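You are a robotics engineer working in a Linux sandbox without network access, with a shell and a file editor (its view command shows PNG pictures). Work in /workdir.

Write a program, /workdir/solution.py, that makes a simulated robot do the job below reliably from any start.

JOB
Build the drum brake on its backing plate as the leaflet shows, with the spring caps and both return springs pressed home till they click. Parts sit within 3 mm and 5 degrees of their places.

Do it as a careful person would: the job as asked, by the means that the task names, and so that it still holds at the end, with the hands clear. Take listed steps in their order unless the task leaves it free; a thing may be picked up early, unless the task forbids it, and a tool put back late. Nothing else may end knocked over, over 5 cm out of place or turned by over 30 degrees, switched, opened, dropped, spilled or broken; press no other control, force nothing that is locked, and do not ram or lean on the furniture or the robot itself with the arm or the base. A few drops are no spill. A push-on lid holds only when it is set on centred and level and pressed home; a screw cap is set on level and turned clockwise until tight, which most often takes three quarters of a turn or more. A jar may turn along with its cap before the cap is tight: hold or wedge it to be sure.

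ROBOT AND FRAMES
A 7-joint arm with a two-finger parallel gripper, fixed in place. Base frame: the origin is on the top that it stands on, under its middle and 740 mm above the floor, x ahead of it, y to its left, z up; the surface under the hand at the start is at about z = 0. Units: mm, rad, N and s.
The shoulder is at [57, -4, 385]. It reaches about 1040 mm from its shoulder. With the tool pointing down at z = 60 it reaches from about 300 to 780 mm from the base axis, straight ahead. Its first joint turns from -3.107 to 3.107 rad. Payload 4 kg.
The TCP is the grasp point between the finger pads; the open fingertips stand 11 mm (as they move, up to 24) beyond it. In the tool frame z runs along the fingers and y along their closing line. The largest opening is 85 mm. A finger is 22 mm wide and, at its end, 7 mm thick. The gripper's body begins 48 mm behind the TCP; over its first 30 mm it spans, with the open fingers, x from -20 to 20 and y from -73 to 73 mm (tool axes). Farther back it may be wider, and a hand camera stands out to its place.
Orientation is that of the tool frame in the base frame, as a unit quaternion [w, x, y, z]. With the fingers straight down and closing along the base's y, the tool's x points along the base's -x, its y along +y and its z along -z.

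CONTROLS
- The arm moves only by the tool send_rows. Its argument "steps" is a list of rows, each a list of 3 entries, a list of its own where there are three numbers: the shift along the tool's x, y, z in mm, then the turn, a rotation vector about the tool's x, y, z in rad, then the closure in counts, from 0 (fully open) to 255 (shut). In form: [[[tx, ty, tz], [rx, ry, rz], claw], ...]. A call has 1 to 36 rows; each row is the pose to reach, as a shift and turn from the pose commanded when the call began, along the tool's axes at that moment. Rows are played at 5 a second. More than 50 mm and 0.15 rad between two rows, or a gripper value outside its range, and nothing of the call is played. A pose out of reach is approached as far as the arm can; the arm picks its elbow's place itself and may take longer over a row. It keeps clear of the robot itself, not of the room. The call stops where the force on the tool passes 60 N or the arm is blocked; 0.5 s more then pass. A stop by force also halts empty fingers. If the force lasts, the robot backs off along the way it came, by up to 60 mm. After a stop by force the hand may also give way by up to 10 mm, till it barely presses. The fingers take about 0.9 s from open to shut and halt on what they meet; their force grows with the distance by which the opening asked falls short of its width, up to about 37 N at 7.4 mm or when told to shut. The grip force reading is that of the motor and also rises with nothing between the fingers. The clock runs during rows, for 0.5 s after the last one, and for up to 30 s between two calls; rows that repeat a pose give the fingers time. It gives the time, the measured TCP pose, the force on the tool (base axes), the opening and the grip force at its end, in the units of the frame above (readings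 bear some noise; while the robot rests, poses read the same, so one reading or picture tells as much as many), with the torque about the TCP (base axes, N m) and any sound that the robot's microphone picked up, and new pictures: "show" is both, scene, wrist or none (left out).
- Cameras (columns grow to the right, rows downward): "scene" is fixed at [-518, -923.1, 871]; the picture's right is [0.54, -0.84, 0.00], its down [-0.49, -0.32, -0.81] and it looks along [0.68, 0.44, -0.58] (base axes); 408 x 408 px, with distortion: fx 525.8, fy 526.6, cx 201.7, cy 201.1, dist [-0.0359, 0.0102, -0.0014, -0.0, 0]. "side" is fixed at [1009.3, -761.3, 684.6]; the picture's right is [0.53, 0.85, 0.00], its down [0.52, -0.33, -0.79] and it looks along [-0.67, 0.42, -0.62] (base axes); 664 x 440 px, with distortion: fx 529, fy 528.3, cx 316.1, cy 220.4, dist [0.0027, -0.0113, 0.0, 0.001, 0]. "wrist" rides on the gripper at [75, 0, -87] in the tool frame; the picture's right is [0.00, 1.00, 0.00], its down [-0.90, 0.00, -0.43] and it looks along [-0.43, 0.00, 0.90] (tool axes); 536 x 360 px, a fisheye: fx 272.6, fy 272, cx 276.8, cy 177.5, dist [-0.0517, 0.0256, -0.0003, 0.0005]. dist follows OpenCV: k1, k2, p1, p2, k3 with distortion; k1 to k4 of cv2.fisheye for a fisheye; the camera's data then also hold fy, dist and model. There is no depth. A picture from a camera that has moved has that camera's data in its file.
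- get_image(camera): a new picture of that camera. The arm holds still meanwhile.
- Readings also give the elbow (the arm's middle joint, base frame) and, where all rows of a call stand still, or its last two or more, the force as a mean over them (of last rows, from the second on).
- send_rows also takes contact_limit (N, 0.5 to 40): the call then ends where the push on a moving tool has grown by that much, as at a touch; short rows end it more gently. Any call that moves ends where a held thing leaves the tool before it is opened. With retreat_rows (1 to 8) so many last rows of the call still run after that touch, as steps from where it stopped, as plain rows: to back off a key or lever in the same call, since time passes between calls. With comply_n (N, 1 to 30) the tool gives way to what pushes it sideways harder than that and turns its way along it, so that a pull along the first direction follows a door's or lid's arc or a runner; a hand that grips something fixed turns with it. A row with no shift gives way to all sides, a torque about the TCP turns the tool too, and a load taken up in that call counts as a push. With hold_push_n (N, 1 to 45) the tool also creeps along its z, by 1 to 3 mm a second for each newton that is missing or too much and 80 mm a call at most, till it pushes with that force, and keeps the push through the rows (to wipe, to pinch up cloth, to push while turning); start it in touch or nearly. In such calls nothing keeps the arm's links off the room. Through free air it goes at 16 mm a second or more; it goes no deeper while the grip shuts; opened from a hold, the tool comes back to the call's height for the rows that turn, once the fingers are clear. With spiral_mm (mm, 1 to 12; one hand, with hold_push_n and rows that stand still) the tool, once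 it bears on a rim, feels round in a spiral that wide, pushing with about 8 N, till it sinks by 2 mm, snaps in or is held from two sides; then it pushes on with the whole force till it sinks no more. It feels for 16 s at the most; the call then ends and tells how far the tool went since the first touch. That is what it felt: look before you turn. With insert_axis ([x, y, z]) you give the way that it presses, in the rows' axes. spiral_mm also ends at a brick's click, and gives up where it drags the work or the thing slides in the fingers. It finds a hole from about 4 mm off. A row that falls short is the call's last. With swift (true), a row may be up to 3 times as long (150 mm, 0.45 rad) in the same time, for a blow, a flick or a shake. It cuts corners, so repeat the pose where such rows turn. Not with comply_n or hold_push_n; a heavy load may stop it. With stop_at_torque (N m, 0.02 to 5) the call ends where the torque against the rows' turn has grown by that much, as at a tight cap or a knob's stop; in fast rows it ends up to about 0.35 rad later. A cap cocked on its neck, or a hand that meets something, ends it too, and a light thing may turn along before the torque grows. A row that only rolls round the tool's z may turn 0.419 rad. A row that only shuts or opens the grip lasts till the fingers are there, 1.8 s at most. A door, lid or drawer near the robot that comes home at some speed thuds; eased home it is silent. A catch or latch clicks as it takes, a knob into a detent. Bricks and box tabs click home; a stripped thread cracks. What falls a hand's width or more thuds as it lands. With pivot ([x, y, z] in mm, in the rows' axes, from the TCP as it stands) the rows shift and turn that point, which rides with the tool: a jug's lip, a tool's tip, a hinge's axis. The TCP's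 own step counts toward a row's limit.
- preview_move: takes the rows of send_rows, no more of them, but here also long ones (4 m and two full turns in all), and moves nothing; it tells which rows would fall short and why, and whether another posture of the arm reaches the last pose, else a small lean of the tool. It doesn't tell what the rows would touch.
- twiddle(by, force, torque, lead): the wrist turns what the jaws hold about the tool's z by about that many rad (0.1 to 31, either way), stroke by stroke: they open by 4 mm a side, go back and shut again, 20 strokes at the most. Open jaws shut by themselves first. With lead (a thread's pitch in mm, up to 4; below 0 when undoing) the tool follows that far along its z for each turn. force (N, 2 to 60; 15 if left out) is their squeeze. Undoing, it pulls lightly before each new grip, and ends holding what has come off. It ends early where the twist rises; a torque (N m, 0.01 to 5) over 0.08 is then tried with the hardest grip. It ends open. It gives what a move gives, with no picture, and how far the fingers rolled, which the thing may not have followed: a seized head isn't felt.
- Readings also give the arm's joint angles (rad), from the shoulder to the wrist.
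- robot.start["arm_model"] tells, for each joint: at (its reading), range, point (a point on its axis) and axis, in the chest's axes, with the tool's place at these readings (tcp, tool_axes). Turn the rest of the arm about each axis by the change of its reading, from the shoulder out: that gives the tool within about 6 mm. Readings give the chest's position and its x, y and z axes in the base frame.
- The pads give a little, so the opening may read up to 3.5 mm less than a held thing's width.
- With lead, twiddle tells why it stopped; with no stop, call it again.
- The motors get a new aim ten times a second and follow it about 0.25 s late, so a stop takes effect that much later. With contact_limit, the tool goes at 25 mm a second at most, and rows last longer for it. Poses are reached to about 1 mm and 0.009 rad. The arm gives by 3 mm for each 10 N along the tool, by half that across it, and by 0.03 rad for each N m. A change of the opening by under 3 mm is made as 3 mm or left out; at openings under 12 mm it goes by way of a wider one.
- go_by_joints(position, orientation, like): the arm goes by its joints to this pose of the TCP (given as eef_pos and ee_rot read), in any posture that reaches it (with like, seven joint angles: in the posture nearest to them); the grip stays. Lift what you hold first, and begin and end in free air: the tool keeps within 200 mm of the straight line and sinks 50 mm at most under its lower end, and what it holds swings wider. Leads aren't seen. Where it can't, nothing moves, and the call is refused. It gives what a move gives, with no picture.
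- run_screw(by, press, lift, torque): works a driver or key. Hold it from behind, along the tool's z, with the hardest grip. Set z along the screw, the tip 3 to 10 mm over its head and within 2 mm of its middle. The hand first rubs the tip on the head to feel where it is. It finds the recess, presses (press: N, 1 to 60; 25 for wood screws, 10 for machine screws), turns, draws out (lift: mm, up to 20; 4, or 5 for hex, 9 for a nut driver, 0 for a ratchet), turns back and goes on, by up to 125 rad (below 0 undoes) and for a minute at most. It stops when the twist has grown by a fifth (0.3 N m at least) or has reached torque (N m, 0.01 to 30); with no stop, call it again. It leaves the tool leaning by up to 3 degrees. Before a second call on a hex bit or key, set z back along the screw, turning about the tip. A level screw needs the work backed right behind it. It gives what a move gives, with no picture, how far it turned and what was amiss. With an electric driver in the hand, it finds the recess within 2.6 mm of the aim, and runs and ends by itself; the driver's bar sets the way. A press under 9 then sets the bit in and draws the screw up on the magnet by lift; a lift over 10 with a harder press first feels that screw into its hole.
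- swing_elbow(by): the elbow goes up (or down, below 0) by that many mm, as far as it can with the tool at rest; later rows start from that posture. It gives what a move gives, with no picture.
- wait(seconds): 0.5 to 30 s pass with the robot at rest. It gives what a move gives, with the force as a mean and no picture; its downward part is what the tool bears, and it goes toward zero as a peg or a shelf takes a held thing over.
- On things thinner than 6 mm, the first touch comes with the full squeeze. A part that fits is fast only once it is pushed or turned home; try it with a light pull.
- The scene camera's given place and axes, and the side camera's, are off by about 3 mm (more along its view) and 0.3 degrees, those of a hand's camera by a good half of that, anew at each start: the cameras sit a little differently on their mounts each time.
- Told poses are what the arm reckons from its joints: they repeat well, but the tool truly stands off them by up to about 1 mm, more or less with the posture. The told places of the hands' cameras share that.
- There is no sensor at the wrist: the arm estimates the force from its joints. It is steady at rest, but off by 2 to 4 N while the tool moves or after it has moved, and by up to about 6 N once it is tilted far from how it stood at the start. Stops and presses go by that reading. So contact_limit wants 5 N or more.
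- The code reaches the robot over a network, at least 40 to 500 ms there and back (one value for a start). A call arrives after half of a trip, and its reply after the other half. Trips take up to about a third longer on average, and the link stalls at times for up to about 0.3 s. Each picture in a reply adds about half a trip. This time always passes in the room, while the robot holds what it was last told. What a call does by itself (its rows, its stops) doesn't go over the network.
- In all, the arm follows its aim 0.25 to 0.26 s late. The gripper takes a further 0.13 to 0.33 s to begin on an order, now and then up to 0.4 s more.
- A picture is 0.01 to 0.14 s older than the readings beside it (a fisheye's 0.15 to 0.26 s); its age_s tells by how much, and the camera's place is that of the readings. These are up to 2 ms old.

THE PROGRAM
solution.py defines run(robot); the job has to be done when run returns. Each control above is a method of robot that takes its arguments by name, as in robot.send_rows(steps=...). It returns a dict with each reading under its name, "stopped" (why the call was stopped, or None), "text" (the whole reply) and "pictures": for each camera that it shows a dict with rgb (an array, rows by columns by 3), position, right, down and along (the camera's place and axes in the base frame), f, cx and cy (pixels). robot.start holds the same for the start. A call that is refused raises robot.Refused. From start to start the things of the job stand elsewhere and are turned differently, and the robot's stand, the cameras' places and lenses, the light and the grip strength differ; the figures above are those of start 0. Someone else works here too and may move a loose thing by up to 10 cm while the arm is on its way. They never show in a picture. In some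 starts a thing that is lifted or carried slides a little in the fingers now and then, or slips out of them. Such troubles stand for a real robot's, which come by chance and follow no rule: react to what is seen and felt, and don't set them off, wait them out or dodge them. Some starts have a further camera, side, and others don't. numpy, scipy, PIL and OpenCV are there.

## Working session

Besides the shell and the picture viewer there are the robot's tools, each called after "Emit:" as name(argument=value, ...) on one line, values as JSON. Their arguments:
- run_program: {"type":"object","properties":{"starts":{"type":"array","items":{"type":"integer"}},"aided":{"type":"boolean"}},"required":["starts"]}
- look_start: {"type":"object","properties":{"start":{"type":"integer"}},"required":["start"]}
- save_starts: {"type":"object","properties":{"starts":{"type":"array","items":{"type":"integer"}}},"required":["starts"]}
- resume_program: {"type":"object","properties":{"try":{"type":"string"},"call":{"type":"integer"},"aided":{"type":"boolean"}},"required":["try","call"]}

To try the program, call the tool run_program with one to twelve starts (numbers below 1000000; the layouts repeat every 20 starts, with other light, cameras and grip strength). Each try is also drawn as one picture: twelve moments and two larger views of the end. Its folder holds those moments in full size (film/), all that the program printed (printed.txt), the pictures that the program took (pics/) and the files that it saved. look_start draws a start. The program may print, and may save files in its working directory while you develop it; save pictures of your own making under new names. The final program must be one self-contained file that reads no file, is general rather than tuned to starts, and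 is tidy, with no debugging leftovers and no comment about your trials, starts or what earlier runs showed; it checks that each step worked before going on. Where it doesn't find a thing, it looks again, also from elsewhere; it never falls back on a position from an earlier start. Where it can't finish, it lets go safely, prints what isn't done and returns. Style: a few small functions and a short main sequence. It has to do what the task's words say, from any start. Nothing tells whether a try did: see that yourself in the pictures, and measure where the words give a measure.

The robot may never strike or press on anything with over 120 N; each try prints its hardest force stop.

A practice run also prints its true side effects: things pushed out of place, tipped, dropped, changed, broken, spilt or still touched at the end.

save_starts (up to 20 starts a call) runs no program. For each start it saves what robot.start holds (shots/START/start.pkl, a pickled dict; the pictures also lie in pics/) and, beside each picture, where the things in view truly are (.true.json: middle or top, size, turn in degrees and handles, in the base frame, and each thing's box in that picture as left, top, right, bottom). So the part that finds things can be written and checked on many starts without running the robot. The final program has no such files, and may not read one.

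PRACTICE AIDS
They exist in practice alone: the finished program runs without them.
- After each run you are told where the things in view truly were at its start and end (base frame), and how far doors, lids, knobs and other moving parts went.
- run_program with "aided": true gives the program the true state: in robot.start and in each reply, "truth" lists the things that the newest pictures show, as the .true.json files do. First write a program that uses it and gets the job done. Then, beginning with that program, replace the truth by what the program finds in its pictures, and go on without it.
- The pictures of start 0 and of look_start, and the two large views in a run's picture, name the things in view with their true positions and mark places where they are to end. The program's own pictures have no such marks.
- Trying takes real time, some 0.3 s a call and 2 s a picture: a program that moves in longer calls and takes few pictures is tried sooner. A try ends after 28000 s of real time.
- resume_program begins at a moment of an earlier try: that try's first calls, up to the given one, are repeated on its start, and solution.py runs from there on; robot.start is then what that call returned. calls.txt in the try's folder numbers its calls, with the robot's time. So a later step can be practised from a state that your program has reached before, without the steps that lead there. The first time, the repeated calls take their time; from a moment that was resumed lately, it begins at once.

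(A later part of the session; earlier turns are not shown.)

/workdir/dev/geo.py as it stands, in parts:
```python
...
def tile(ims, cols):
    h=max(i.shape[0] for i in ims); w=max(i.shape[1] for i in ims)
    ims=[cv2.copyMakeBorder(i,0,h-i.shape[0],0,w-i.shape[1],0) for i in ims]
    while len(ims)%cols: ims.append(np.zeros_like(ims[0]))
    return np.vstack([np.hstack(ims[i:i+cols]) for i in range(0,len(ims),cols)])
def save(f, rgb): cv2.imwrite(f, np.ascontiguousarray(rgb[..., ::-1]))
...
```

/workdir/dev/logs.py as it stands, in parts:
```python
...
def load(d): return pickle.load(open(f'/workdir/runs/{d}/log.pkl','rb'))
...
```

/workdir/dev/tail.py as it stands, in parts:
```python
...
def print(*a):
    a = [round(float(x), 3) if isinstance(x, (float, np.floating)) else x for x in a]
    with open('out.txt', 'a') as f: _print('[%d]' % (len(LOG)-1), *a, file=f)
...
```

Emit:
run_program(starts=[100,101,102,103,104,105,106,107,108,109,110,111])

```text
start 100: the program ran to its end; ended at 792 s after 313 calls; force stops 0; side effects: none; picture: runs/021_start100/film.png
truly, at the start (base frame, mm): brake cam middle [675.0, -260.0, 30.0], turned 0.0 degrees; leading brakeshoe middle [179.0, -352.0, 27.0], turned 0.0 degrees; anchor pin middle [650.0, -320.0, 26.0], turned 0.0 degrees; steady spring middle [90.0, -260.0, 20.0], turned 0.0 degrees; trailing brakeshoe middle [560.0, -353.0, 27.0], turned 0.0 degrees; anchor pin middle [702.0, -320.0, 26.0], turned 0.0 degrees; steady spring middle [38.0, -260.0, 20.0], turned 0.0 degrees; spring cap middle [90.0, -317.0, 17.0], turned 0.0 degrees; return spring middle [65.0, -422.0, 25.0], turned 90.0 degrees; spring cap middle [38.0, -317.0, 17.0], turned 0.0 degrees; return spring middle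 [675.0, -422.0, 25.0], turned 90.0 degrees; brake leaflet middle [473.0, -56.0, 133.0], turned 0.0 degrees; backing plate middle [370.0, -345.0, 47.0], turned 0.0 degrees; brake board middle [370.0, -355.0, 12.0], turned 0.0 degrees; blue shorts middle [874.0, -155.0, 33.0], its own corners (two of the hem, then the upper outer ends) [[926.0, -164.0, 1.0], [921.0, -46.0, 1.0], [813.0, -32.0, 3.0], [786.0, -181.0, 3.0]], the middle of its top edge [858.0, -77.0, 1.0], 18% lying open
truly, at the end (base frame, mm): brake cam middle [370.0, -267.0, 53.0], turned 0.0 degrees; leading brakeshoe middle [318.0, -342.0, 51.0], turned 0.0 degrees; anchor pin middle [352.0, -421.0, 50.0], turned 0.0 degrees; steady spring middle [446.0, -346.0, 61.0], turned 16.0 degrees; trailing brakeshoe middle [423.0, -343.0, 51.0], turned 0.0 degrees; anchor pin middle [388.0, -421.0, 50.0], turned -1.0 degrees; steady spring middle [295.0, -345.0, 61.0], turned 7.0 degrees; spring cap middle [445.0, -345.0, 74.0], turned -1.0 degrees; return spring middle [370.0, -291.0, 54.0], turned 0.0 degrees; spring cap middle [295.0, -345.0, 74.0], turned 0.0 degrees; return spring middle [370.0, -399.0, 54.0], turned 0.0 degrees; backing plate middle [370.0, -345.0, 47.0], turned 0.0 degrees; brake board middle [370.0, -355.0, 12.0], turned 0.0 degrees; brake leaflet middle [473.0, -56.0, 133.0], turned 0.0 degrees
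steady spring: it slipped out of the fingers; looking again

start 101: the program ran to its end; ended at 595 s after 253 calls; force stops 0; side effects: none; picture: runs/021_start101/film.png
truly, at the start (base frame, mm): brake cam middle [310.0, 625.0, 30.0], turned 90.0 degrees; leading brakeshoe middle [402.0, 129.0, 27.0], turned 90.0 degrees; anchor pin middle [370.0, 600.0, 26.0], turned 90.0 degrees; steady spring middle [310.0, 40.0, 20.0], turned 90.0 degrees; trailing brakeshoe middle [403.0, 511.0, 27.0], turned 90.0 degrees; anchor pin middle [370.0, 652.0, 26.0], turned 90.0 degrees; steady spring middle [310.0, -12.0, 20.0], turned 90.0 degrees; spring cap middle [367.0, 40.0, 17.0], turned 90.0 degrees; return spring middle [472.0, 15.0, 25.0], turned 180.0 degrees; spring cap middle [367.0, -12.0, 17.0], turned 90.0 degrees; return spring middle [472.0, 625.0, 25.0], turned 180.0 degrees; backing plate middle [395.0, 320.0, 47.0], turned 90.0 degrees; brake board middle [405.0, 320.0, 12.0], turned 90.0 degrees
truly, at the end (base frame, mm): brake cam middle [317.0, 321.0, 53.0], turned 89.0 degrees; leading brakeshoe middle [392.0, 268.0, 51.0], turned 90.0 degrees; anchor pin middle [471.0, 302.0, 50.0], turned 91.0 degrees; steady spring middle [395.0, 395.0, 61.0], turned 90.0 degrees; trailing brakeshoe middle [393.0, 373.0, 51.0], turned 90.0 degrees; anchor pin middle [471.0, 338.0, 50.0], turned 90.0 degrees; steady spring middle [395.0, 245.0, 61.0], turned 91.0 degrees; spring cap middle [395.0, 395.0, 74.0], turned 89.0 degrees; return spring middle [341.0, 320.0, 54.0], turned 90.0 degrees; spring cap middle [395.0, 245.0, 74.0], turned 90.0 degrees; return spring middle [449.0, 320.0, 54.0], turned 89.0 degrees; backing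 plate middle [395.0, 320.0, 47.0], turned 90.0 degrees; brake board middle [405.0, 320.0, 12.0], turned 90.0 degrees; brake leaflet middle [136.0, 371.0, 133.0], turned 91.0 degrees

start 102: the program ran to its end; ended at 1442 s after 448 calls; force stops 0; side effects: none; picture: runs/021_start102/film.png
truly, at the start (base frame, mm): brake cam middle [310.0, 625.0, 30.0], turned 90.0 degrees; leading brakeshoe middle [402.0, 129.0, 27.0], turned 90.0 degrees; anchor pin middle [370.0, 600.0, 26.0], turned 90.0 degrees; steady spring middle [310.0, 40.0, 20.0], turned 90.0 degrees; trailing brakeshoe middle [403.0, 511.0, 27.0], turned 90.0 degrees; anchor pin middle [370.0, 652.0, 26.0], turned 90.0 degrees; steady spring middle [310.0, -12.0, 20.0], turned 90.0 degrees; spring cap middle [367.0, 40.0, 17.0], turned 90.0 degrees; return spring middle [472.0, 15.0, 25.0], turned 180.0 degrees; spring cap middle [367.0, -12.0, 17.0], turned 90.0 degrees; return spring middle [472.0, 625.0, 25.0], turned 180.0 degrees; backing plate middle [395.0, 320.0, 47.0], turned 90.0 degrees; brake board middle [405.0, 320.0, 12.0], turned 90.0 degrees; brake leaflet middle [133.0, 370.0, 133.0], turned 86.0 degrees
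truly, at the end (base frame, mm): brake cam middle [317.0, 321.0, 53.0], turned 89.0 degrees; leading brakeshoe middle [393.0, 268.0, 51.0], turned 90.0 degrees; anchor pin middle [471.0, 302.0, 50.0], turned 88.0 degrees; steady spring middle [395.0, 396.0, 61.0], turned 92.0 degrees; trailing brakeshoe middle [393.0, 373.0, 51.0], turned 90.0 degrees; anchor pin middle [471.0, 338.0, 50.0], turned 90.0 degrees; steady spring middle [395.0, 245.0, 61.0], turned 93.0 degrees; spring cap middle [395.0, 395.0, 74.0], turned 90.0 degrees; return spring middle [341.0, 320.0, 54.0], turned 90.0 degrees; spring cap middle [395.0, 245.0, 74.0], turned 89.0 degrees; return spring middle [449.0, 320.0, 54.0], turned 90.0 degrees; backing plate middle [395.0, 320.0, 47.0], turned 90.0 degrees; brake board middle [405.0, 320.0, 12.0], turned 90.0 degrees; brake leaflet middle [133.0, 370.0, 133.0], turned 86.0 degrees
return spring: it slipped out of the fingers; looking again
return spring: it slipped out of the fingers; looking again
return spring: it slipped out of the fingers; looking again
return spring: the grip is not right; looking again
return spring: the fingers did not get round it; looking again
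return spring: it slipped out of the fingers; looking again
return spring: it slipped out of the fingers; looking again

start 103: the program ran to its end; ended at 627 s after 253 calls; force stops 0; side effects: none; picture: runs/021_start103/film.png
truly, at the start (base frame, mm): brake cam middle [310.0, 625.0, 30.0], turned 90.0 degrees; leading brakeshoe middle [402.0, 129.0, 27.0], turned 90.0 degrees; anchor pin middle [370.0, 600.0, 26.0], turned 90.0 degrees; steady spring middle [310.0, 40.0, 20.0], turned 90.0 degrees; trailing brakeshoe middle [403.0, 511.0, 27.0], turned 90.0 degrees; anchor pin middle [370.0, 652.0, 26.0], turned 90.0 degrees; steady spring middle [310.0, -12.0, 20.0], turned 90.0 degrees; spring cap middle [367.0, 40.0, 17.0], turned 90.0 degrees; return spring middle [472.0, 15.0, 25.0], turned 180.0 degrees; spring cap middle [367.0, -12.0, 17.0], turned 90.0 degrees; return spring middle [472.0, 625.0, 25.0], turned 180.0 degrees
truly, at the end (base frame, mm): brake cam middle [317.0, 321.0, 53.0], turned 90.0 degrees; leading brakeshoe middle [393.0, 268.0, 51.0], turned 89.0 degrees; anchor pin middle [472.0, 302.0, 50.0], turned 90.0 degrees; steady spring middle [395.0, 395.0, 61.0], turned 90.0 degrees; trailing brakeshoe middle [393.0, 373.0, 51.0], turned 90.0 degrees; anchor pin middle [471.0, 338.0, 50.0], turned 90.0 degrees; steady spring middle [395.0, 245.0, 61.0], turned 88.0 degrees; spring cap middle [395.0, 395.0, 74.0], turned 89.0 degrees; return spring middle [341.0, 320.0, 54.0], turned 90.0 degrees; spring cap middle [395.0, 245.0, 74.0], turned 89.0 degrees; return spring middle [449.0, 320.0, 54.0], turned 90.0 degrees; backing plate middle [395.0, 320.0, 47.0], turned 90.0 degrees; brake board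 middle [405.0, 320.0, 12.0], turned 90.0 degrees; brake leaflet middle [123.0, 356.0, 133.0], turned 87.0 degrees

start 104: the program ran to its end; ended at 839 s after 308 calls; force stops 0; side effects: none; picture: runs/021_start104/film.png
truly, at the start (base frame, mm): brake cam middle [675.0, -260.0, 30.0], turned 0.0 degrees; leading brakeshoe middle [179.0, -352.0, 27.0], turned 0.0 degrees; anchor pin middle [650.0, -320.0, 26.0], turned 0.0 degrees; steady spring middle [90.0, -260.0, 20.0], turned 0.0 degrees; trailing brakeshoe middle [560.0, -353.0, 27.0], turned 0.0 degrees; anchor pin middle [702.0, -320.0, 26.0], turned 0.0 degrees; steady spring middle [38.0, -260.0, 20.0], turned 0.0 degrees; spring cap middle [90.0, -317.0, 17.0], turned 0.0 degrees; return spring middle [65.0, -422.0, 25.0], turned 90.0 degrees; spring cap middle [38.0, -317.0, 17.0], turned 0.0 degrees; return spring middle [675.0, -422.0, 25.0], turned 90.0 degrees; brake leaflet middle [489.0, -57.0, 133.0], turned 5.0 degrees; backing plate middle [370.0, -345.0, 47.0], turned 0.0 degrees; brake board middle [370.0, -355.0, 12.0], turned 0.0 degrees
truly, at the end (base frame, mm): brake cam middle [370.0, -267.0, 53.0], turned 1.0 degrees; leading brakeshoe middle [318.0, -343.0, 51.0], turned 0.0 degrees; anchor pin middle [352.0, -422.0, 50.0], turned 2.0 degrees; steady spring middle [444.0, -346.0, 61.0], turned 0.0 degrees; trailing brakeshoe middle [423.0, -343.0, 51.0], turned 0.0 degrees; anchor pin middle [388.0, -421.0, 50.0], turned 1.0 degrees; steady spring middle [295.0, -345.0, 61.0], turned 1.0 degrees; spring cap middle [445.0, -346.0, 74.0], turned 1.0 degrees; return spring middle [370.0, -291.0, 54.0], turned 0.0 degrees; spring cap middle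 [295.0, -345.0, 74.0], turned 98.0 degrees; return spring middle [370.0, -399.0, 54.0], turned 0.0 degrees; backing plate middle [370.0, -345.0, 47.0], turned 0.0 degrees; brake board middle [370.0, -355.0, 12.0], turned 0.0 degrees; brake leaflet middle [489.0, -57.0, 133.0], turned 5.0 degrees
leading shoe: it slipped out of the fingers; looking again
spring cap: it is no longer where it lay; looking again
spring cap: the grip is not right; looking again

start 105: the program ran to its end; ended at 654 s after 253 calls; force stops 0; side effects: none; picture: runs/021_start105/film.png
truly, at the start (base frame, mm): brake cam middle [310.0, 625.0, 30.0], turned 90.0 degrees; leading brakeshoe middle [402.0, 129.0, 27.0], turned 90.0 degrees; anchor pin middle [370.0, 600.0, 26.0], turned 90.0 degrees; steady spring middle [310.0, 40.0, 20.0], turned 90.0 degrees; trailing brakeshoe middle [403.0, 511.0, 27.0], turned 90.0 degrees; anchor pin middle [370.0, 652.0, 26.0], turned 90.0 degrees; steady spring middle [310.0, -12.0, 20.0], turned 90.0 degrees; spring cap middle [367.0, 40.0, 17.0], turned 90.0 degrees; return spring middle [472.0, 15.0, 25.0], turned 180.0 degrees; spring cap middle [367.0, -12.0, 17.0], turned 90.0 degrees; return spring middle [472.0, 625.0, 25.0], turned 180.0 degrees; brake leaflet middle [117.0, 359.0, 133.0], turned 92.0 degrees; backing plate middle [395.0, 320.0, 47.0], turned 90.0 degrees; brake board middle [405.0, 320.0, 12.0], turned 90.0 degrees
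truly, at the end (base frame, mm): brake cam middle [318.0, 320.0, 53.0], turned 90.0 degrees; leading brakeshoe middle [393.0, 268.0, 51.0], turned 90.0 degrees; anchor pin middle [471.0, 302.0, 50.0], turned 90.0 degrees; steady spring middle [395.0, 395.0, 61.0], turned 90.0 degrees; trailing brakeshoe middle [393.0, 373.0, 51.0], turned 90.0 degrees; anchor pin middle [471.0, 338.0, 50.0], turned 90.0 degrees; steady spring middle [394.0, 245.0, 61.0], turned 90.0 degrees; spring cap middle [395.0, 395.0, 74.0], turned 90.0 degrees; return spring middle [341.0, 320.0, 54.0], turned 90.0 degrees; spring cap middle [395.0, 245.0, 74.0], turned 91.0 degrees; return spring middle [449.0, 320.0, 54.0], turned 90.0 degrees; backing plate middle [395.0, 320.0, 47.0], turned 90.0 degrees; brake board middle [405.0, 320.0, 12.0], turned 90.0 degrees; brake leaflet middle [117.0, 359.0, 133.0], turned 92.0 degrees

start 106: the program ran to its end; ended at 822 s after 294 calls; force stops 0; side effects: none; picture: runs/021_start106/film.png
truly, at the start (base frame, mm): brake cam middle [675.0, -260.0, 30.0], turned 0.0 degrees; leading brakeshoe middle [179.0, -352.0, 27.0], turned 0.0 degrees; anchor pin middle [650.0, -320.0, 26.0], turned 0.0 degrees; steady spring middle [90.0, -260.0, 20.0], turned 0.0 degrees; trailing brakeshoe middle [560.0, -353.0, 27.0], turned 0.0 degrees; anchor pin middle [702.0, -320.0, 26.0], turned 0.0 degrees; steady spring middle [38.0, -260.0, 20.0], turned 0.0 degrees; spring cap middle [90.0, -317.0, 17.0], turned 0.0 degrees; return spring middle [65.0, -422.0, 25.0], turned 90.0 degrees; spring cap middle [38.0, -317.0, 17.0], turned 0.0 degrees; return spring middle [675.0, -422.0, 25.0], turned 90.0 degrees; brake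 leaflet middle [409.0, -92.0, 133.0], turned 2.0 degrees
truly, at the end (base frame, mm): brake cam middle [370.0, -268.0, 53.0], turned -1.0 degrees; leading brakeshoe middle [317.0, -343.0, 51.0], turned 0.0 degrees; anchor pin middle [352.0, -422.0, 50.0], turned 0.0 degrees; steady spring middle [444.0, -346.0, 61.0], turned 13.0 degrees; trailing brakeshoe middle [423.0, -343.0, 51.0], turned 0.0 degrees; anchor pin middle [388.0, -422.0, 50.0], turned 0.0 degrees; steady spring middle [294.0, -346.0, 61.0], turned 15.0 degrees; spring cap middle [445.0, -346.0, 74.0], turned 1.0 degrees; return spring middle [370.0, -292.0, 54.0], turned 0.0 degrees; spring cap middle [295.0, -346.0, 74.0], turned -1.0 degrees; return spring middle [370.0, -400.0, 54.0], turned 0.0 degrees; backing plate middle [370.0, -346.0, 47.0], turned 0.0 degrees; brake board middle [370.0, -355.0, 12.0], turned 0.0 degrees; brake leaflet middle [409.0, -92.0, 133.0], turned 2.0 degrees
steady spring: it slipped out of the fingers; looking again
steady spring: it slipped out of the fingers; looking again

start 107: the program ran to its end; ended at 589 s after 253 calls; force stops 0; side effects: none; picture: runs/021_start107/film.png
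truly, at the start (base frame, mm): brake cam middle [675.0, -260.0, 30.0], turned 0.0 degrees; leading brakeshoe middle [179.0, -352.0, 27.0], turned 0.0 degrees; anchor pin middle [650.0, -320.0, 26.0], turned 0.0 degrees; steady spring middle [90.0, -260.0, 20.0], turned 0.0 degrees; trailing brakeshoe middle [560.0, -353.0, 27.0], turned 0.0 degrees; anchor pin middle [702.0, -320.0, 26.0], turned 0.0 degrees; steady spring middle [38.0, -260.0, 20.0], turned 0.0 degrees; spring cap middle [90.0, -317.0, 17.0], turned 0.0 degrees; return spring middle [65.0, -422.0, 25.0], turned 90.0 degrees; spring cap middle [38.0, -317.0, 17.0], turned 0.0 degrees; return spring middle [675.0, -422.0, 25.0], turned 90.0 degrees; brake leaflet middle [351.0, -57.0, 133.0], turned -9.0 degrees; backing plate middle [370.0, -345.0, 47.0], turned 0.0 degrees; brake board middle [370.0, -355.0, 12.0], turned 0.0 degrees; blue shorts middle [874.0, -155.0, 33.0], its own corners (two of the hem, then the upper outer ends) [[926.0, -164.0, 1.0], [921.0, -46.0, 1.0], [813.0, -32.0, 3.0], [786.0, -181.0, 3.0]], the middle of its top edge [858.0, -77.0, 1.0], 18% lying open
truly, at the end (base frame, mm): brake cam middle [370.0, -267.0, 53.0], turned -1.0 degrees; leading brakeshoe middle [317.0, -343.0, 51.0], turned 0.0 degrees; anchor pin middle [352.0, -422.0, 50.0], turned 1.0 degrees; steady spring middle [445.0, -345.0, 61.0], turned 3.0 degrees; trailing brakeshoe middle [423.0, -343.0, 51.0], turned 0.0 degrees; anchor pin middle [388.0, -421.0, 50.0], turned -1.0 degrees; steady spring middle [295.0, -346.0, 61.0], turned 4.0 degrees; spring cap middle [445.0, -345.0, 74.0], turned 2.0 degrees; return spring middle [370.0, -291.0, 54.0], turned 0.0 degrees; spring cap middle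 [295.0, -345.0, 74.0], turned 0.0 degrees; return spring middle [370.0, -399.0, 54.0], turned 0.0 degrees; backing plate middle [370.0, -345.0, 47.0], turned 0.0 degrees; brake board middle [370.0, -355.0, 12.0], turned 0.0 degrees; brake leaflet middle [351.0, -57.0, 133.0], turned -9.0 degrees

start 108: the program ran to its end; ended at 633 s after 258 calls; force stops 0; side effects: none; picture: runs/021_start108/film.png
truly, at the start (base frame, mm): brake cam middle [310.0, 625.0, 30.0], turned 90.0 degrees; leading brakeshoe middle [402.0, 129.0, 27.0], turned 90.0 degrees; anchor pin middle [370.0, 600.0, 26.0], turned 90.0 degrees; steady spring middle [310.0, 40.0, 20.0], turned 90.0 degrees; trailing brakeshoe middle [403.0, 511.0, 27.0], turned 90.0 degrees; anchor pin middle [370.0, 652.0, 26.0], turned 90.0 degrees; steady spring middle [310.0, -12.0, 20.0], turned 90.0 degrees; spring cap middle [367.0, 40.0, 17.0], turned 90.0 degrees; return spring middle [472.0, 15.0, 25.0], turned 180.0 degrees; spring cap middle [367.0, -12.0, 17.0], turned 90.0 degrees; return spring middle [472.0, 625.0, 25.0], turned 180.0 degrees; backing plate middle [395.0, 320.0, 47.0], turned 90.0 degrees; brake board middle [405.0, 320.0, 12.0], turned 90.0 degrees
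truly, at the end (base frame, mm): brake cam middle [318.0, 320.0, 53.0], turned 90.0 degrees; leading brakeshoe middle [393.0, 268.0, 51.0], turned 90.0 degrees; anchor pin middle [472.0, 302.0, 50.0], turned 90.0 degrees; steady spring middle [396.0, 395.0, 61.0], turned 91.0 degrees; trailing brakeshoe middle [393.0, 373.0, 51.0], turned 90.0 degrees; anchor pin middle [472.0, 338.0, 50.0], turned 90.0 degrees; steady spring middle [396.0, 245.0, 61.0], turned 91.0 degrees; spring cap middle [395.0, 395.0, 74.0], turned 90.0 degrees; return spring middle [341.0, 320.0, 54.0], turned 90.0 degrees; spring cap middle [395.0, 245.0, 74.0], turned 90.0 degrees; return spring middle [449.0, 320.0, 54.0], turned 90.0 degrees; backing plate middle [395.0, 320.0, 47.0], turned 90.0 degrees; brake board middle [405.0, 320.0, 12.0], turned 90.0 degrees; brake leaflet middle [130.0, 385.0, 133.0], turned 86.0 degrees

start 109: the program ran to its end; ended at 610 s after 257 calls; force stops 0; side effects: none; picture: runs/021_start109/film.png
truly, at the start (base frame, mm): brake cam middle [675.0, -260.0, 30.0], turned 0.0 degrees; leading brakeshoe middle [179.0, -352.0, 27.0], turned 0.0 degrees; anchor pin middle [650.0, -320.0, 26.0], turned 0.0 degrees; steady spring middle [90.0, -260.0, 20.0], turned 0.0 degrees; trailing brakeshoe middle [560.0, -353.0, 27.0], turned 0.0 degrees; anchor pin middle [702.0, -320.0, 26.0], turned 0.0 degrees; steady spring middle [38.0, -260.0, 20.0], turned 0.0 degrees; spring cap middle [90.0, -317.0, 17.0], turned 0.0 degrees; return spring middle [65.0, -422.0, 25.0], turned 90.0 degrees; spring cap middle [38.0, -317.0, 17.0], turned 0.0 degrees; return spring middle [675.0, -422.0, 25.0], turned 90.0 degrees
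truly, at the end (base frame, mm): brake cam middle [370.0, -268.0, 53.0], turned 0.0 degrees; leading brakeshoe middle [318.0, -343.0, 51.0], turned 0.0 degrees; anchor pin middle [352.0, -422.0, 50.0], turned -2.0 degrees; steady spring middle [445.0, -345.0, 61.0], turned 0.0 degrees; trailing brakeshoe middle [423.0, -343.0, 51.0], turned 0.0 degrees; anchor pin middle [388.0, -422.0, 50.0], turned 1.0 degrees; steady spring middle [296.0, -345.0, 61.0], turned -3.0 degrees; spring cap middle [445.0, -345.0, 74.0], turned -4.0 degrees; return spring middle [370.0, -291.0, 54.0], turned 0.0 degrees; spring cap middle [295.0, -345.0, 74.0], turned -3.0 degrees; return spring middle [370.0, -399.0, 54.0], turned 0.0 degrees; backing plate middle [370.0, -345.0, 47.0], turned 0.0 degrees; brake board middle [370.0, -355.0, 12.0], turned 0.0 degrees; brake leaflet middle [445.0, -57.0, 133.0], turned -8.0 degrees

start 110: the program ran to its end; ended at 704 s after 278 calls; force stops 0; side effects: none; picture: runs/021_start110/film.png
truly, at the start (base frame, mm): brake cam middle [675.0, -260.0, 30.0], turned 0.0 degrees; leading brakeshoe middle [179.0, -352.0, 27.0], turned 0.0 degrees; anchor pin middle [650.0, -320.0, 26.0], turned 0.0 degrees; steady spring middle [90.0, -260.0, 20.0], turned 0.0 degrees; trailing brakeshoe middle [560.0, -353.0, 27.0], turned 0.0 degrees; anchor pin middle [702.0, -320.0, 26.0], turned 0.0 degrees; steady spring middle [38.0, -260.0, 20.0], turned 0.0 degrees; spring cap middle [90.0, -317.0, 17.0], turned 0.0 degrees; return spring middle [65.0, -422.0, 25.0], turned 90.0 degrees; spring cap middle [38.0, -317.0, 17.0], turned 0.0 degrees; return spring middle [675.0, -422.0, 25.0], turned 90.0 degrees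; backing plate middle [370.0, -345.0, 47.0], turned 0.0 degrees; brake board middle [370.0, -355.0, 12.0], turned 0.0 degrees; brake leaflet middle [439.0, -71.0, 133.0], turned 7.0 degrees
truly, at the end (base frame, mm): brake cam middle [370.0, -268.0, 53.0], turned 0.0 degrees; leading brakeshoe middle [318.0, -343.0, 51.0], turned 0.0 degrees; anchor pin middle [352.0, -421.0, 50.0], turned 4.0 degrees; steady spring middle [446.0, -345.0, 61.0], turned -4.0 degrees; trailing brakeshoe middle [422.0, -343.0, 51.0], turned 0.0 degrees; anchor pin middle [388.0, -421.0, 50.0], turned 0.0 degrees; steady spring middle [294.0, -345.0, 61.0], turned -9.0 degrees; spring cap middle [445.0, -345.0, 74.0], turned 9.0 degrees; return spring middle [370.0, -291.0, 54.0], turned 0.0 degrees; spring cap middle [295.0, -345.0, 74.0], turned -1.0 degrees; return spring middle [370.0, -399.0, 54.0], turned 0.0 degrees; backing plate middle [370.0, -345.0, 47.0], turned 0.0 degrees; brake board middle [370.0, -355.0, 12.0], turned 0.0 degrees; brake leaflet middle [439.0, -71.0, 133.0], turned 7.0 degrees
spring cap: it slipped out of the fingers; looking again

start 111: the program ran to its end; ended at 669 s after 265 calls; force stops 0; side effects: none; picture: runs/021_start111/film.png
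truly, at the start (base frame, mm): brake cam middle [675.0, -260.0, 30.0], turned 0.0 degrees; leading brakeshoe middle [179.0, -352.0, 27.0], turned 0.0 degrees; anchor pin middle [650.0, -320.0, 26.0], turned 0.0 degrees; steady spring middle [90.0, -260.0, 20.0], turned 0.0 degrees; trailing brakeshoe middle [560.0, -353.0, 27.0], turned 0.0 degrees; anchor pin middle [702.0, -320.0, 26.0], turned 0.0 degrees; steady spring middle [38.0, -260.0, 20.0], turned 0.0 degrees; spring cap middle [90.0, -317.0, 17.0], turned 0.0 degrees; return spring middle [65.0, -422.0, 25.0], turned 90.0 degrees; spring cap middle [38.0, -317.0, 17.0], turned 0.0 degrees; return spring middle [675.0, -422.0, 25.0], turned 90.0 degrees; brake leaflet middle [433.0, -80.0, 133.0], turned 6.0 degrees
truly, at the end (base frame, mm): brake cam middle [371.0, -268.0, 53.0], turned 0.0 degrees; leading brakeshoe middle [318.0, -343.0, 51.0], turned 0.0 degrees; anchor pin middle [352.0, -422.0, 50.0], turned 0.0 degrees; steady spring middle [446.0, -345.0, 61.0], turned -11.0 degrees; trailing brakeshoe middle [423.0, -343.0, 51.0], turned 0.0 degrees; anchor pin middle [388.0, -422.0, 50.0], turned -1.0 degrees; steady spring middle [295.0, -345.0, 61.0], turned -7.0 degrees; spring cap middle [445.0, -346.0, 74.0], turned -2.0 degrees; return spring middle [370.0, -292.0, 54.0], turned 0.0 degrees; spring cap middle [295.0, -346.0, 74.0], turned -1.0 degrees; return spring middle [370.0, -400.0, 54.0], turned 0.0 degrees; backing plate middle [370.0, -346.0, 47.0], turned 0.0 degrees; brake board middle [370.0, -355.0, 12.0], turned 0.0 degrees; brake leaflet middle [433.0, -80.0, 133.0], turned 6.0 degrees
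```

View /workdir/runs/021_start102/film.png

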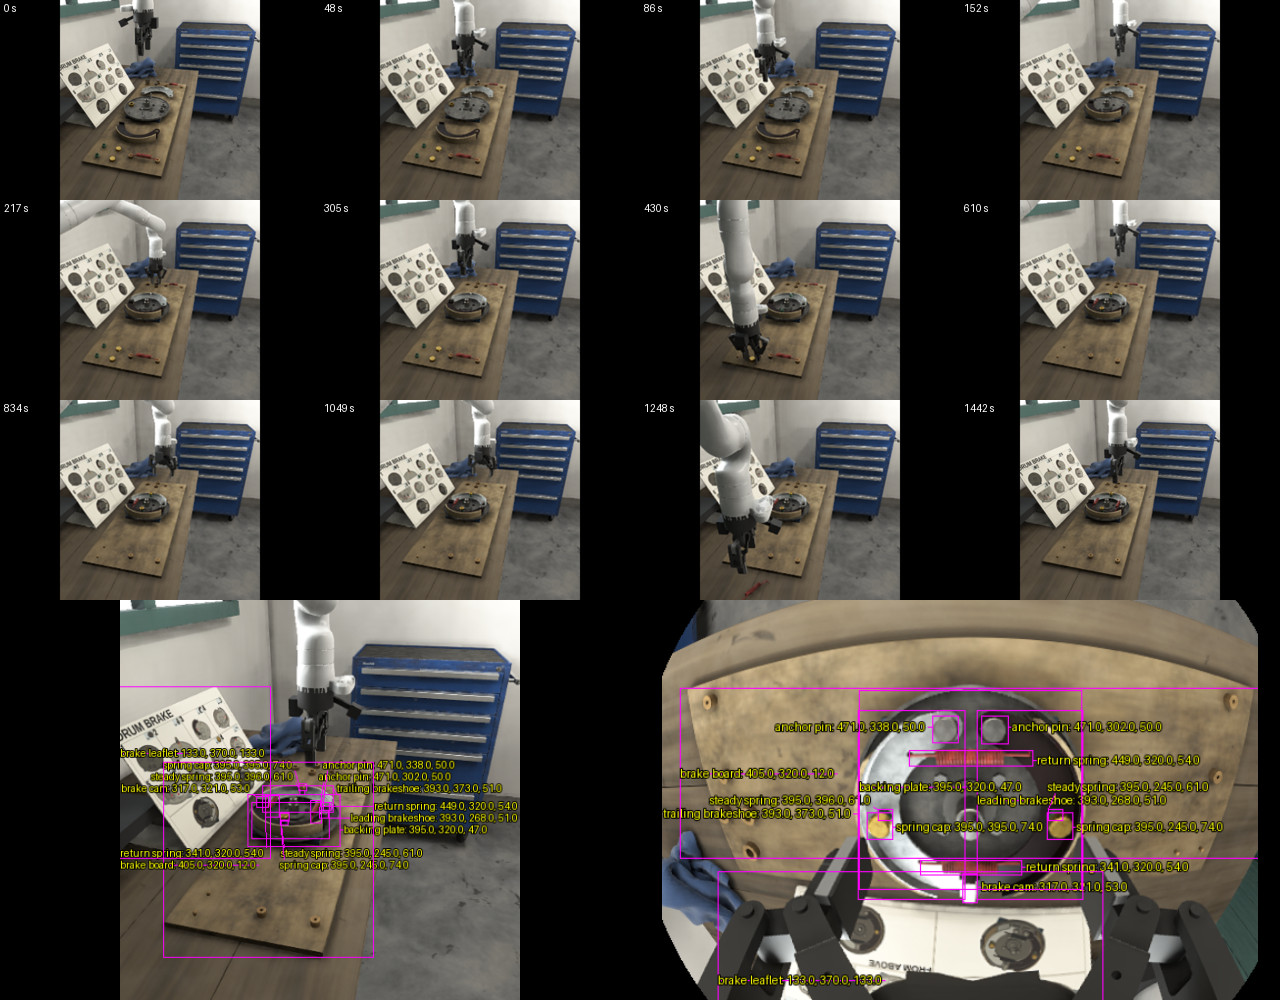

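```bash
cd /workdir; ls runs/021_start102 runs/021_start102/film; ls runs/021_start102/pics | tail -4; sed -n '205,215p' runs/021_start102/calls.txt | cut -c1-260; cat runs/021_start102/printed.txt
```

```text
runs/021_start102:
calls.txt
film
film.png
pics
printed.txt
solution.py

runs/021_start102/film:
00_0s.png
01_48s.png
02_86s.png
03_152s.png
04_217s.png
05_305s.png
06_430s.png
07_610s.png
08_834s.png
09_1049s.png
10_1248s.png
11_1442s.png
491_wrist.json
491_wrist.png
504_wrist.json
504_wrist.png
205 524.2 s send_rows
206 527.7 s go_by_joints
207 529.0 s send_rows
208 537.3 s go_by_joints
209 538.8 s send_rows
210 542.5 s send_rows
211 544.7 s send_rows
212 546.2 s send_rows
213 547.7 s send_rows
214 553.0 s send_rows
215 555.9 s send_rows
return spring: it slipped out of the fingers; looking again
return spring: it slipped out of the fingers; looking again
return spring: it slipped out of the fingers; looking again
return spring: the grip is not right; looking again
return spring: the fingers did not get round it; looking again
return spring: it slipped out of the fingers; looking again
return spring: it slipped out of the fingers; looking again
```

```bash
cd /workdir; cat dev/main.py dev/tail.py > solution.py; python -c "import solution"
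```

```text
(no output)
```

Emit:
run_program(starts=[102], aided=true)

```text
start 102: the program ran to its end; ended at 699 s after 279 calls; force stops 0; side effects: none; picture: runs/022_start102/film.png
truly, at the start (base frame, mm): brake cam middle [310.0, 625.0, 30.0], turned 90.0 degrees; leading brakeshoe middle [402.0, 129.0, 27.0], turned 90.0 degrees; anchor pin middle [370.0, 600.0, 26.0], turned 90.0 degrees; steady spring middle [310.0, 40.0, 20.0], turned 90.0 degrees; trailing brakeshoe middle [403.0, 511.0, 27.0], turned 90.0 degrees; anchor pin middle [370.0, 652.0, 26.0], turned 90.0 degrees; steady spring middle [310.0, -12.0, 20.0], turned 90.0 degrees; spring cap middle [367.0, 40.0, 17.0], turned 90.0 degrees; return spring middle [472.0, 15.0, 25.0], turned 180.0 degrees; spring cap middle [367.0, -12.0, 17.0], turned 90.0 degrees; return spring middle [472.0, 625.0, 25.0], turned 180.0 degrees; backing plate middle [395.0, 320.0, 47.0], turned 90.0 degrees; brake board middle [405.0, 320.0, 12.0], turned 90.0 degrees; brake leaflet middle [133.0, 370.0, 133.0], turned 86.0 degrees
truly, at the end (base frame, mm): brake cam middle [317.0, 320.0, 53.0], turned 90.0 degrees; leading brakeshoe middle [393.0, 267.0, 51.0], turned 90.0 degrees; anchor pin middle [471.0, 302.0, 50.0], turned 90.0 degrees; steady spring middle [395.0, 395.0, 61.0], turned 111.0 degrees; trailing brakeshoe middle [393.0, 373.0, 51.0], turned 90.0 degrees; anchor pin middle [471.0, 338.0, 50.0], turned 82.0 degrees; steady spring middle [395.0, 245.0, 61.0], turned 90.0 degrees; spring cap middle [395.0, 395.0, 74.0], turned 90.0 degrees; return spring middle [341.0, 320.0, 54.0], turned 90.0 degrees; spring cap middle [395.0, 245.0, 74.0], turned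 80.0 degrees; return spring middle [449.0, 320.0, 54.0], turned 90.0 degrees; backing plate middle [395.0, 320.0, 47.0], turned 90.0 degrees; brake board middle [405.0, 320.0, 12.0], turned 90.0 degrees; brake leaflet middle [133.0, 370.0, 133.0], turned 86.0 degrees
```

```bash
cd /workdir; cp dev/final_v1.py solution.py; cd dev; python - <<'EOF'
import glob,json,numpy as np,cv2,geo
from PIL import Image
fs=sorted(glob.glob('/workdir/runs/021_start102/pics/*_wrist.json'))
print(len(fs), json.load(open(fs[-1])).keys())
sel=[]
for f in fs:
    j=json.load(open(f)); n=int(f.split('/')[-1][:3]); p=np.round(j['position'])
    if n>255 and p[2]<300: sel.append((n,p,f))
print([(n,p.tolist()) for n,p,f in sel])
ims=[]
for n,p,f in sel[:42]:
    im=np.array(Image.open(f[:-4]+'png').convert('RGB'))[60:300,150:410].copy(); cv2.putText(im,str(n),(5,20),0,.6,(255,255,0),2); ims.append(im)
geo.save('/workdir/pics/a0.png',geo.tile(ims,7))
EOF
```

```text
142 dict_keys(['position', 'right', 'down', 'along', 'f', 'cx', 'cy', 'fy', 'dist', 'model', 'age_s'])
[(257, [416.0, 320.0, 186.0]), (272, [413.0, 318.0, 213.0]), (282, [472.0, 684.0, 191.0]), (283, [472.0, 683.0, 146.0]), (297, [500.0, 619.0, 191.0]), (300, [473.0, 652.0, 192.0]), (304, [471.0, 684.0, 190.0]), (305, [472.0, 683.0, 146.0]), (320, [504.0, 431.0, 193.0]), (323, [446.0, 523.0, 192.0]), (326, [491.0, 503.0, 173.0]), (327, [491.0, 502.0, 127.0]), (341, [515.0, 434.0, 192.0]), (345, [457.0, 525.0, 192.0]), (348, [491.0, 508.0, 172.0]), (349, [492.0, 508.0, 129.0]), (362, [515.0, 438.0, 192.0]), (365, [456.0, 528.0, 192.0]), (369, [491.0, 510.0, 173.0]), (370, [492.0, 510.0, 131.0]), (373, [517.0, 436.0, 192.0]), (376, [459.0, 527.0, 191.0]), (380, [481.0, 418.0, 171.0]), (381, [482.0, 418.0, 127.0]), (394, [511.0, 439.0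, 192.0]), (398, [452.0, 530.0, 193.0]), (401, [480.0, 416.0, 171.0]), (402, [480.0, 417.0, 127.0]), (416, [425.0, -189.0, 192.0]), (419, [488.0, -102.0, 193.0]), (423, [479.0, -71.0, 159.0]), (424, [479.0, -72.0, 114.0]), (438, [426.0, -189.0, 192.0]), (441, [488.0, -102.0, 192.0]), (445, [448.0, -47.0, 159.0]), (446, [448.0, -48.0, 114.0]), (459, [425.0, -189.0, 192.0]), (462, [488.0, -100.0, 192.0]), (466, [403.0, -83.0, 181.0]), (467, [404.0, -84.0, 135.0]), (478, [509.0, -50.0, 192.0]), (481, [536.0, 54.0, 192.0]), (485, [471.0, 89.0, 180.0]), (486, [472.0, 89.0, 136.0]), (491, [523.0, 321.0, 186.0]), (504, [524.0, 320.0, 215.0])]
```

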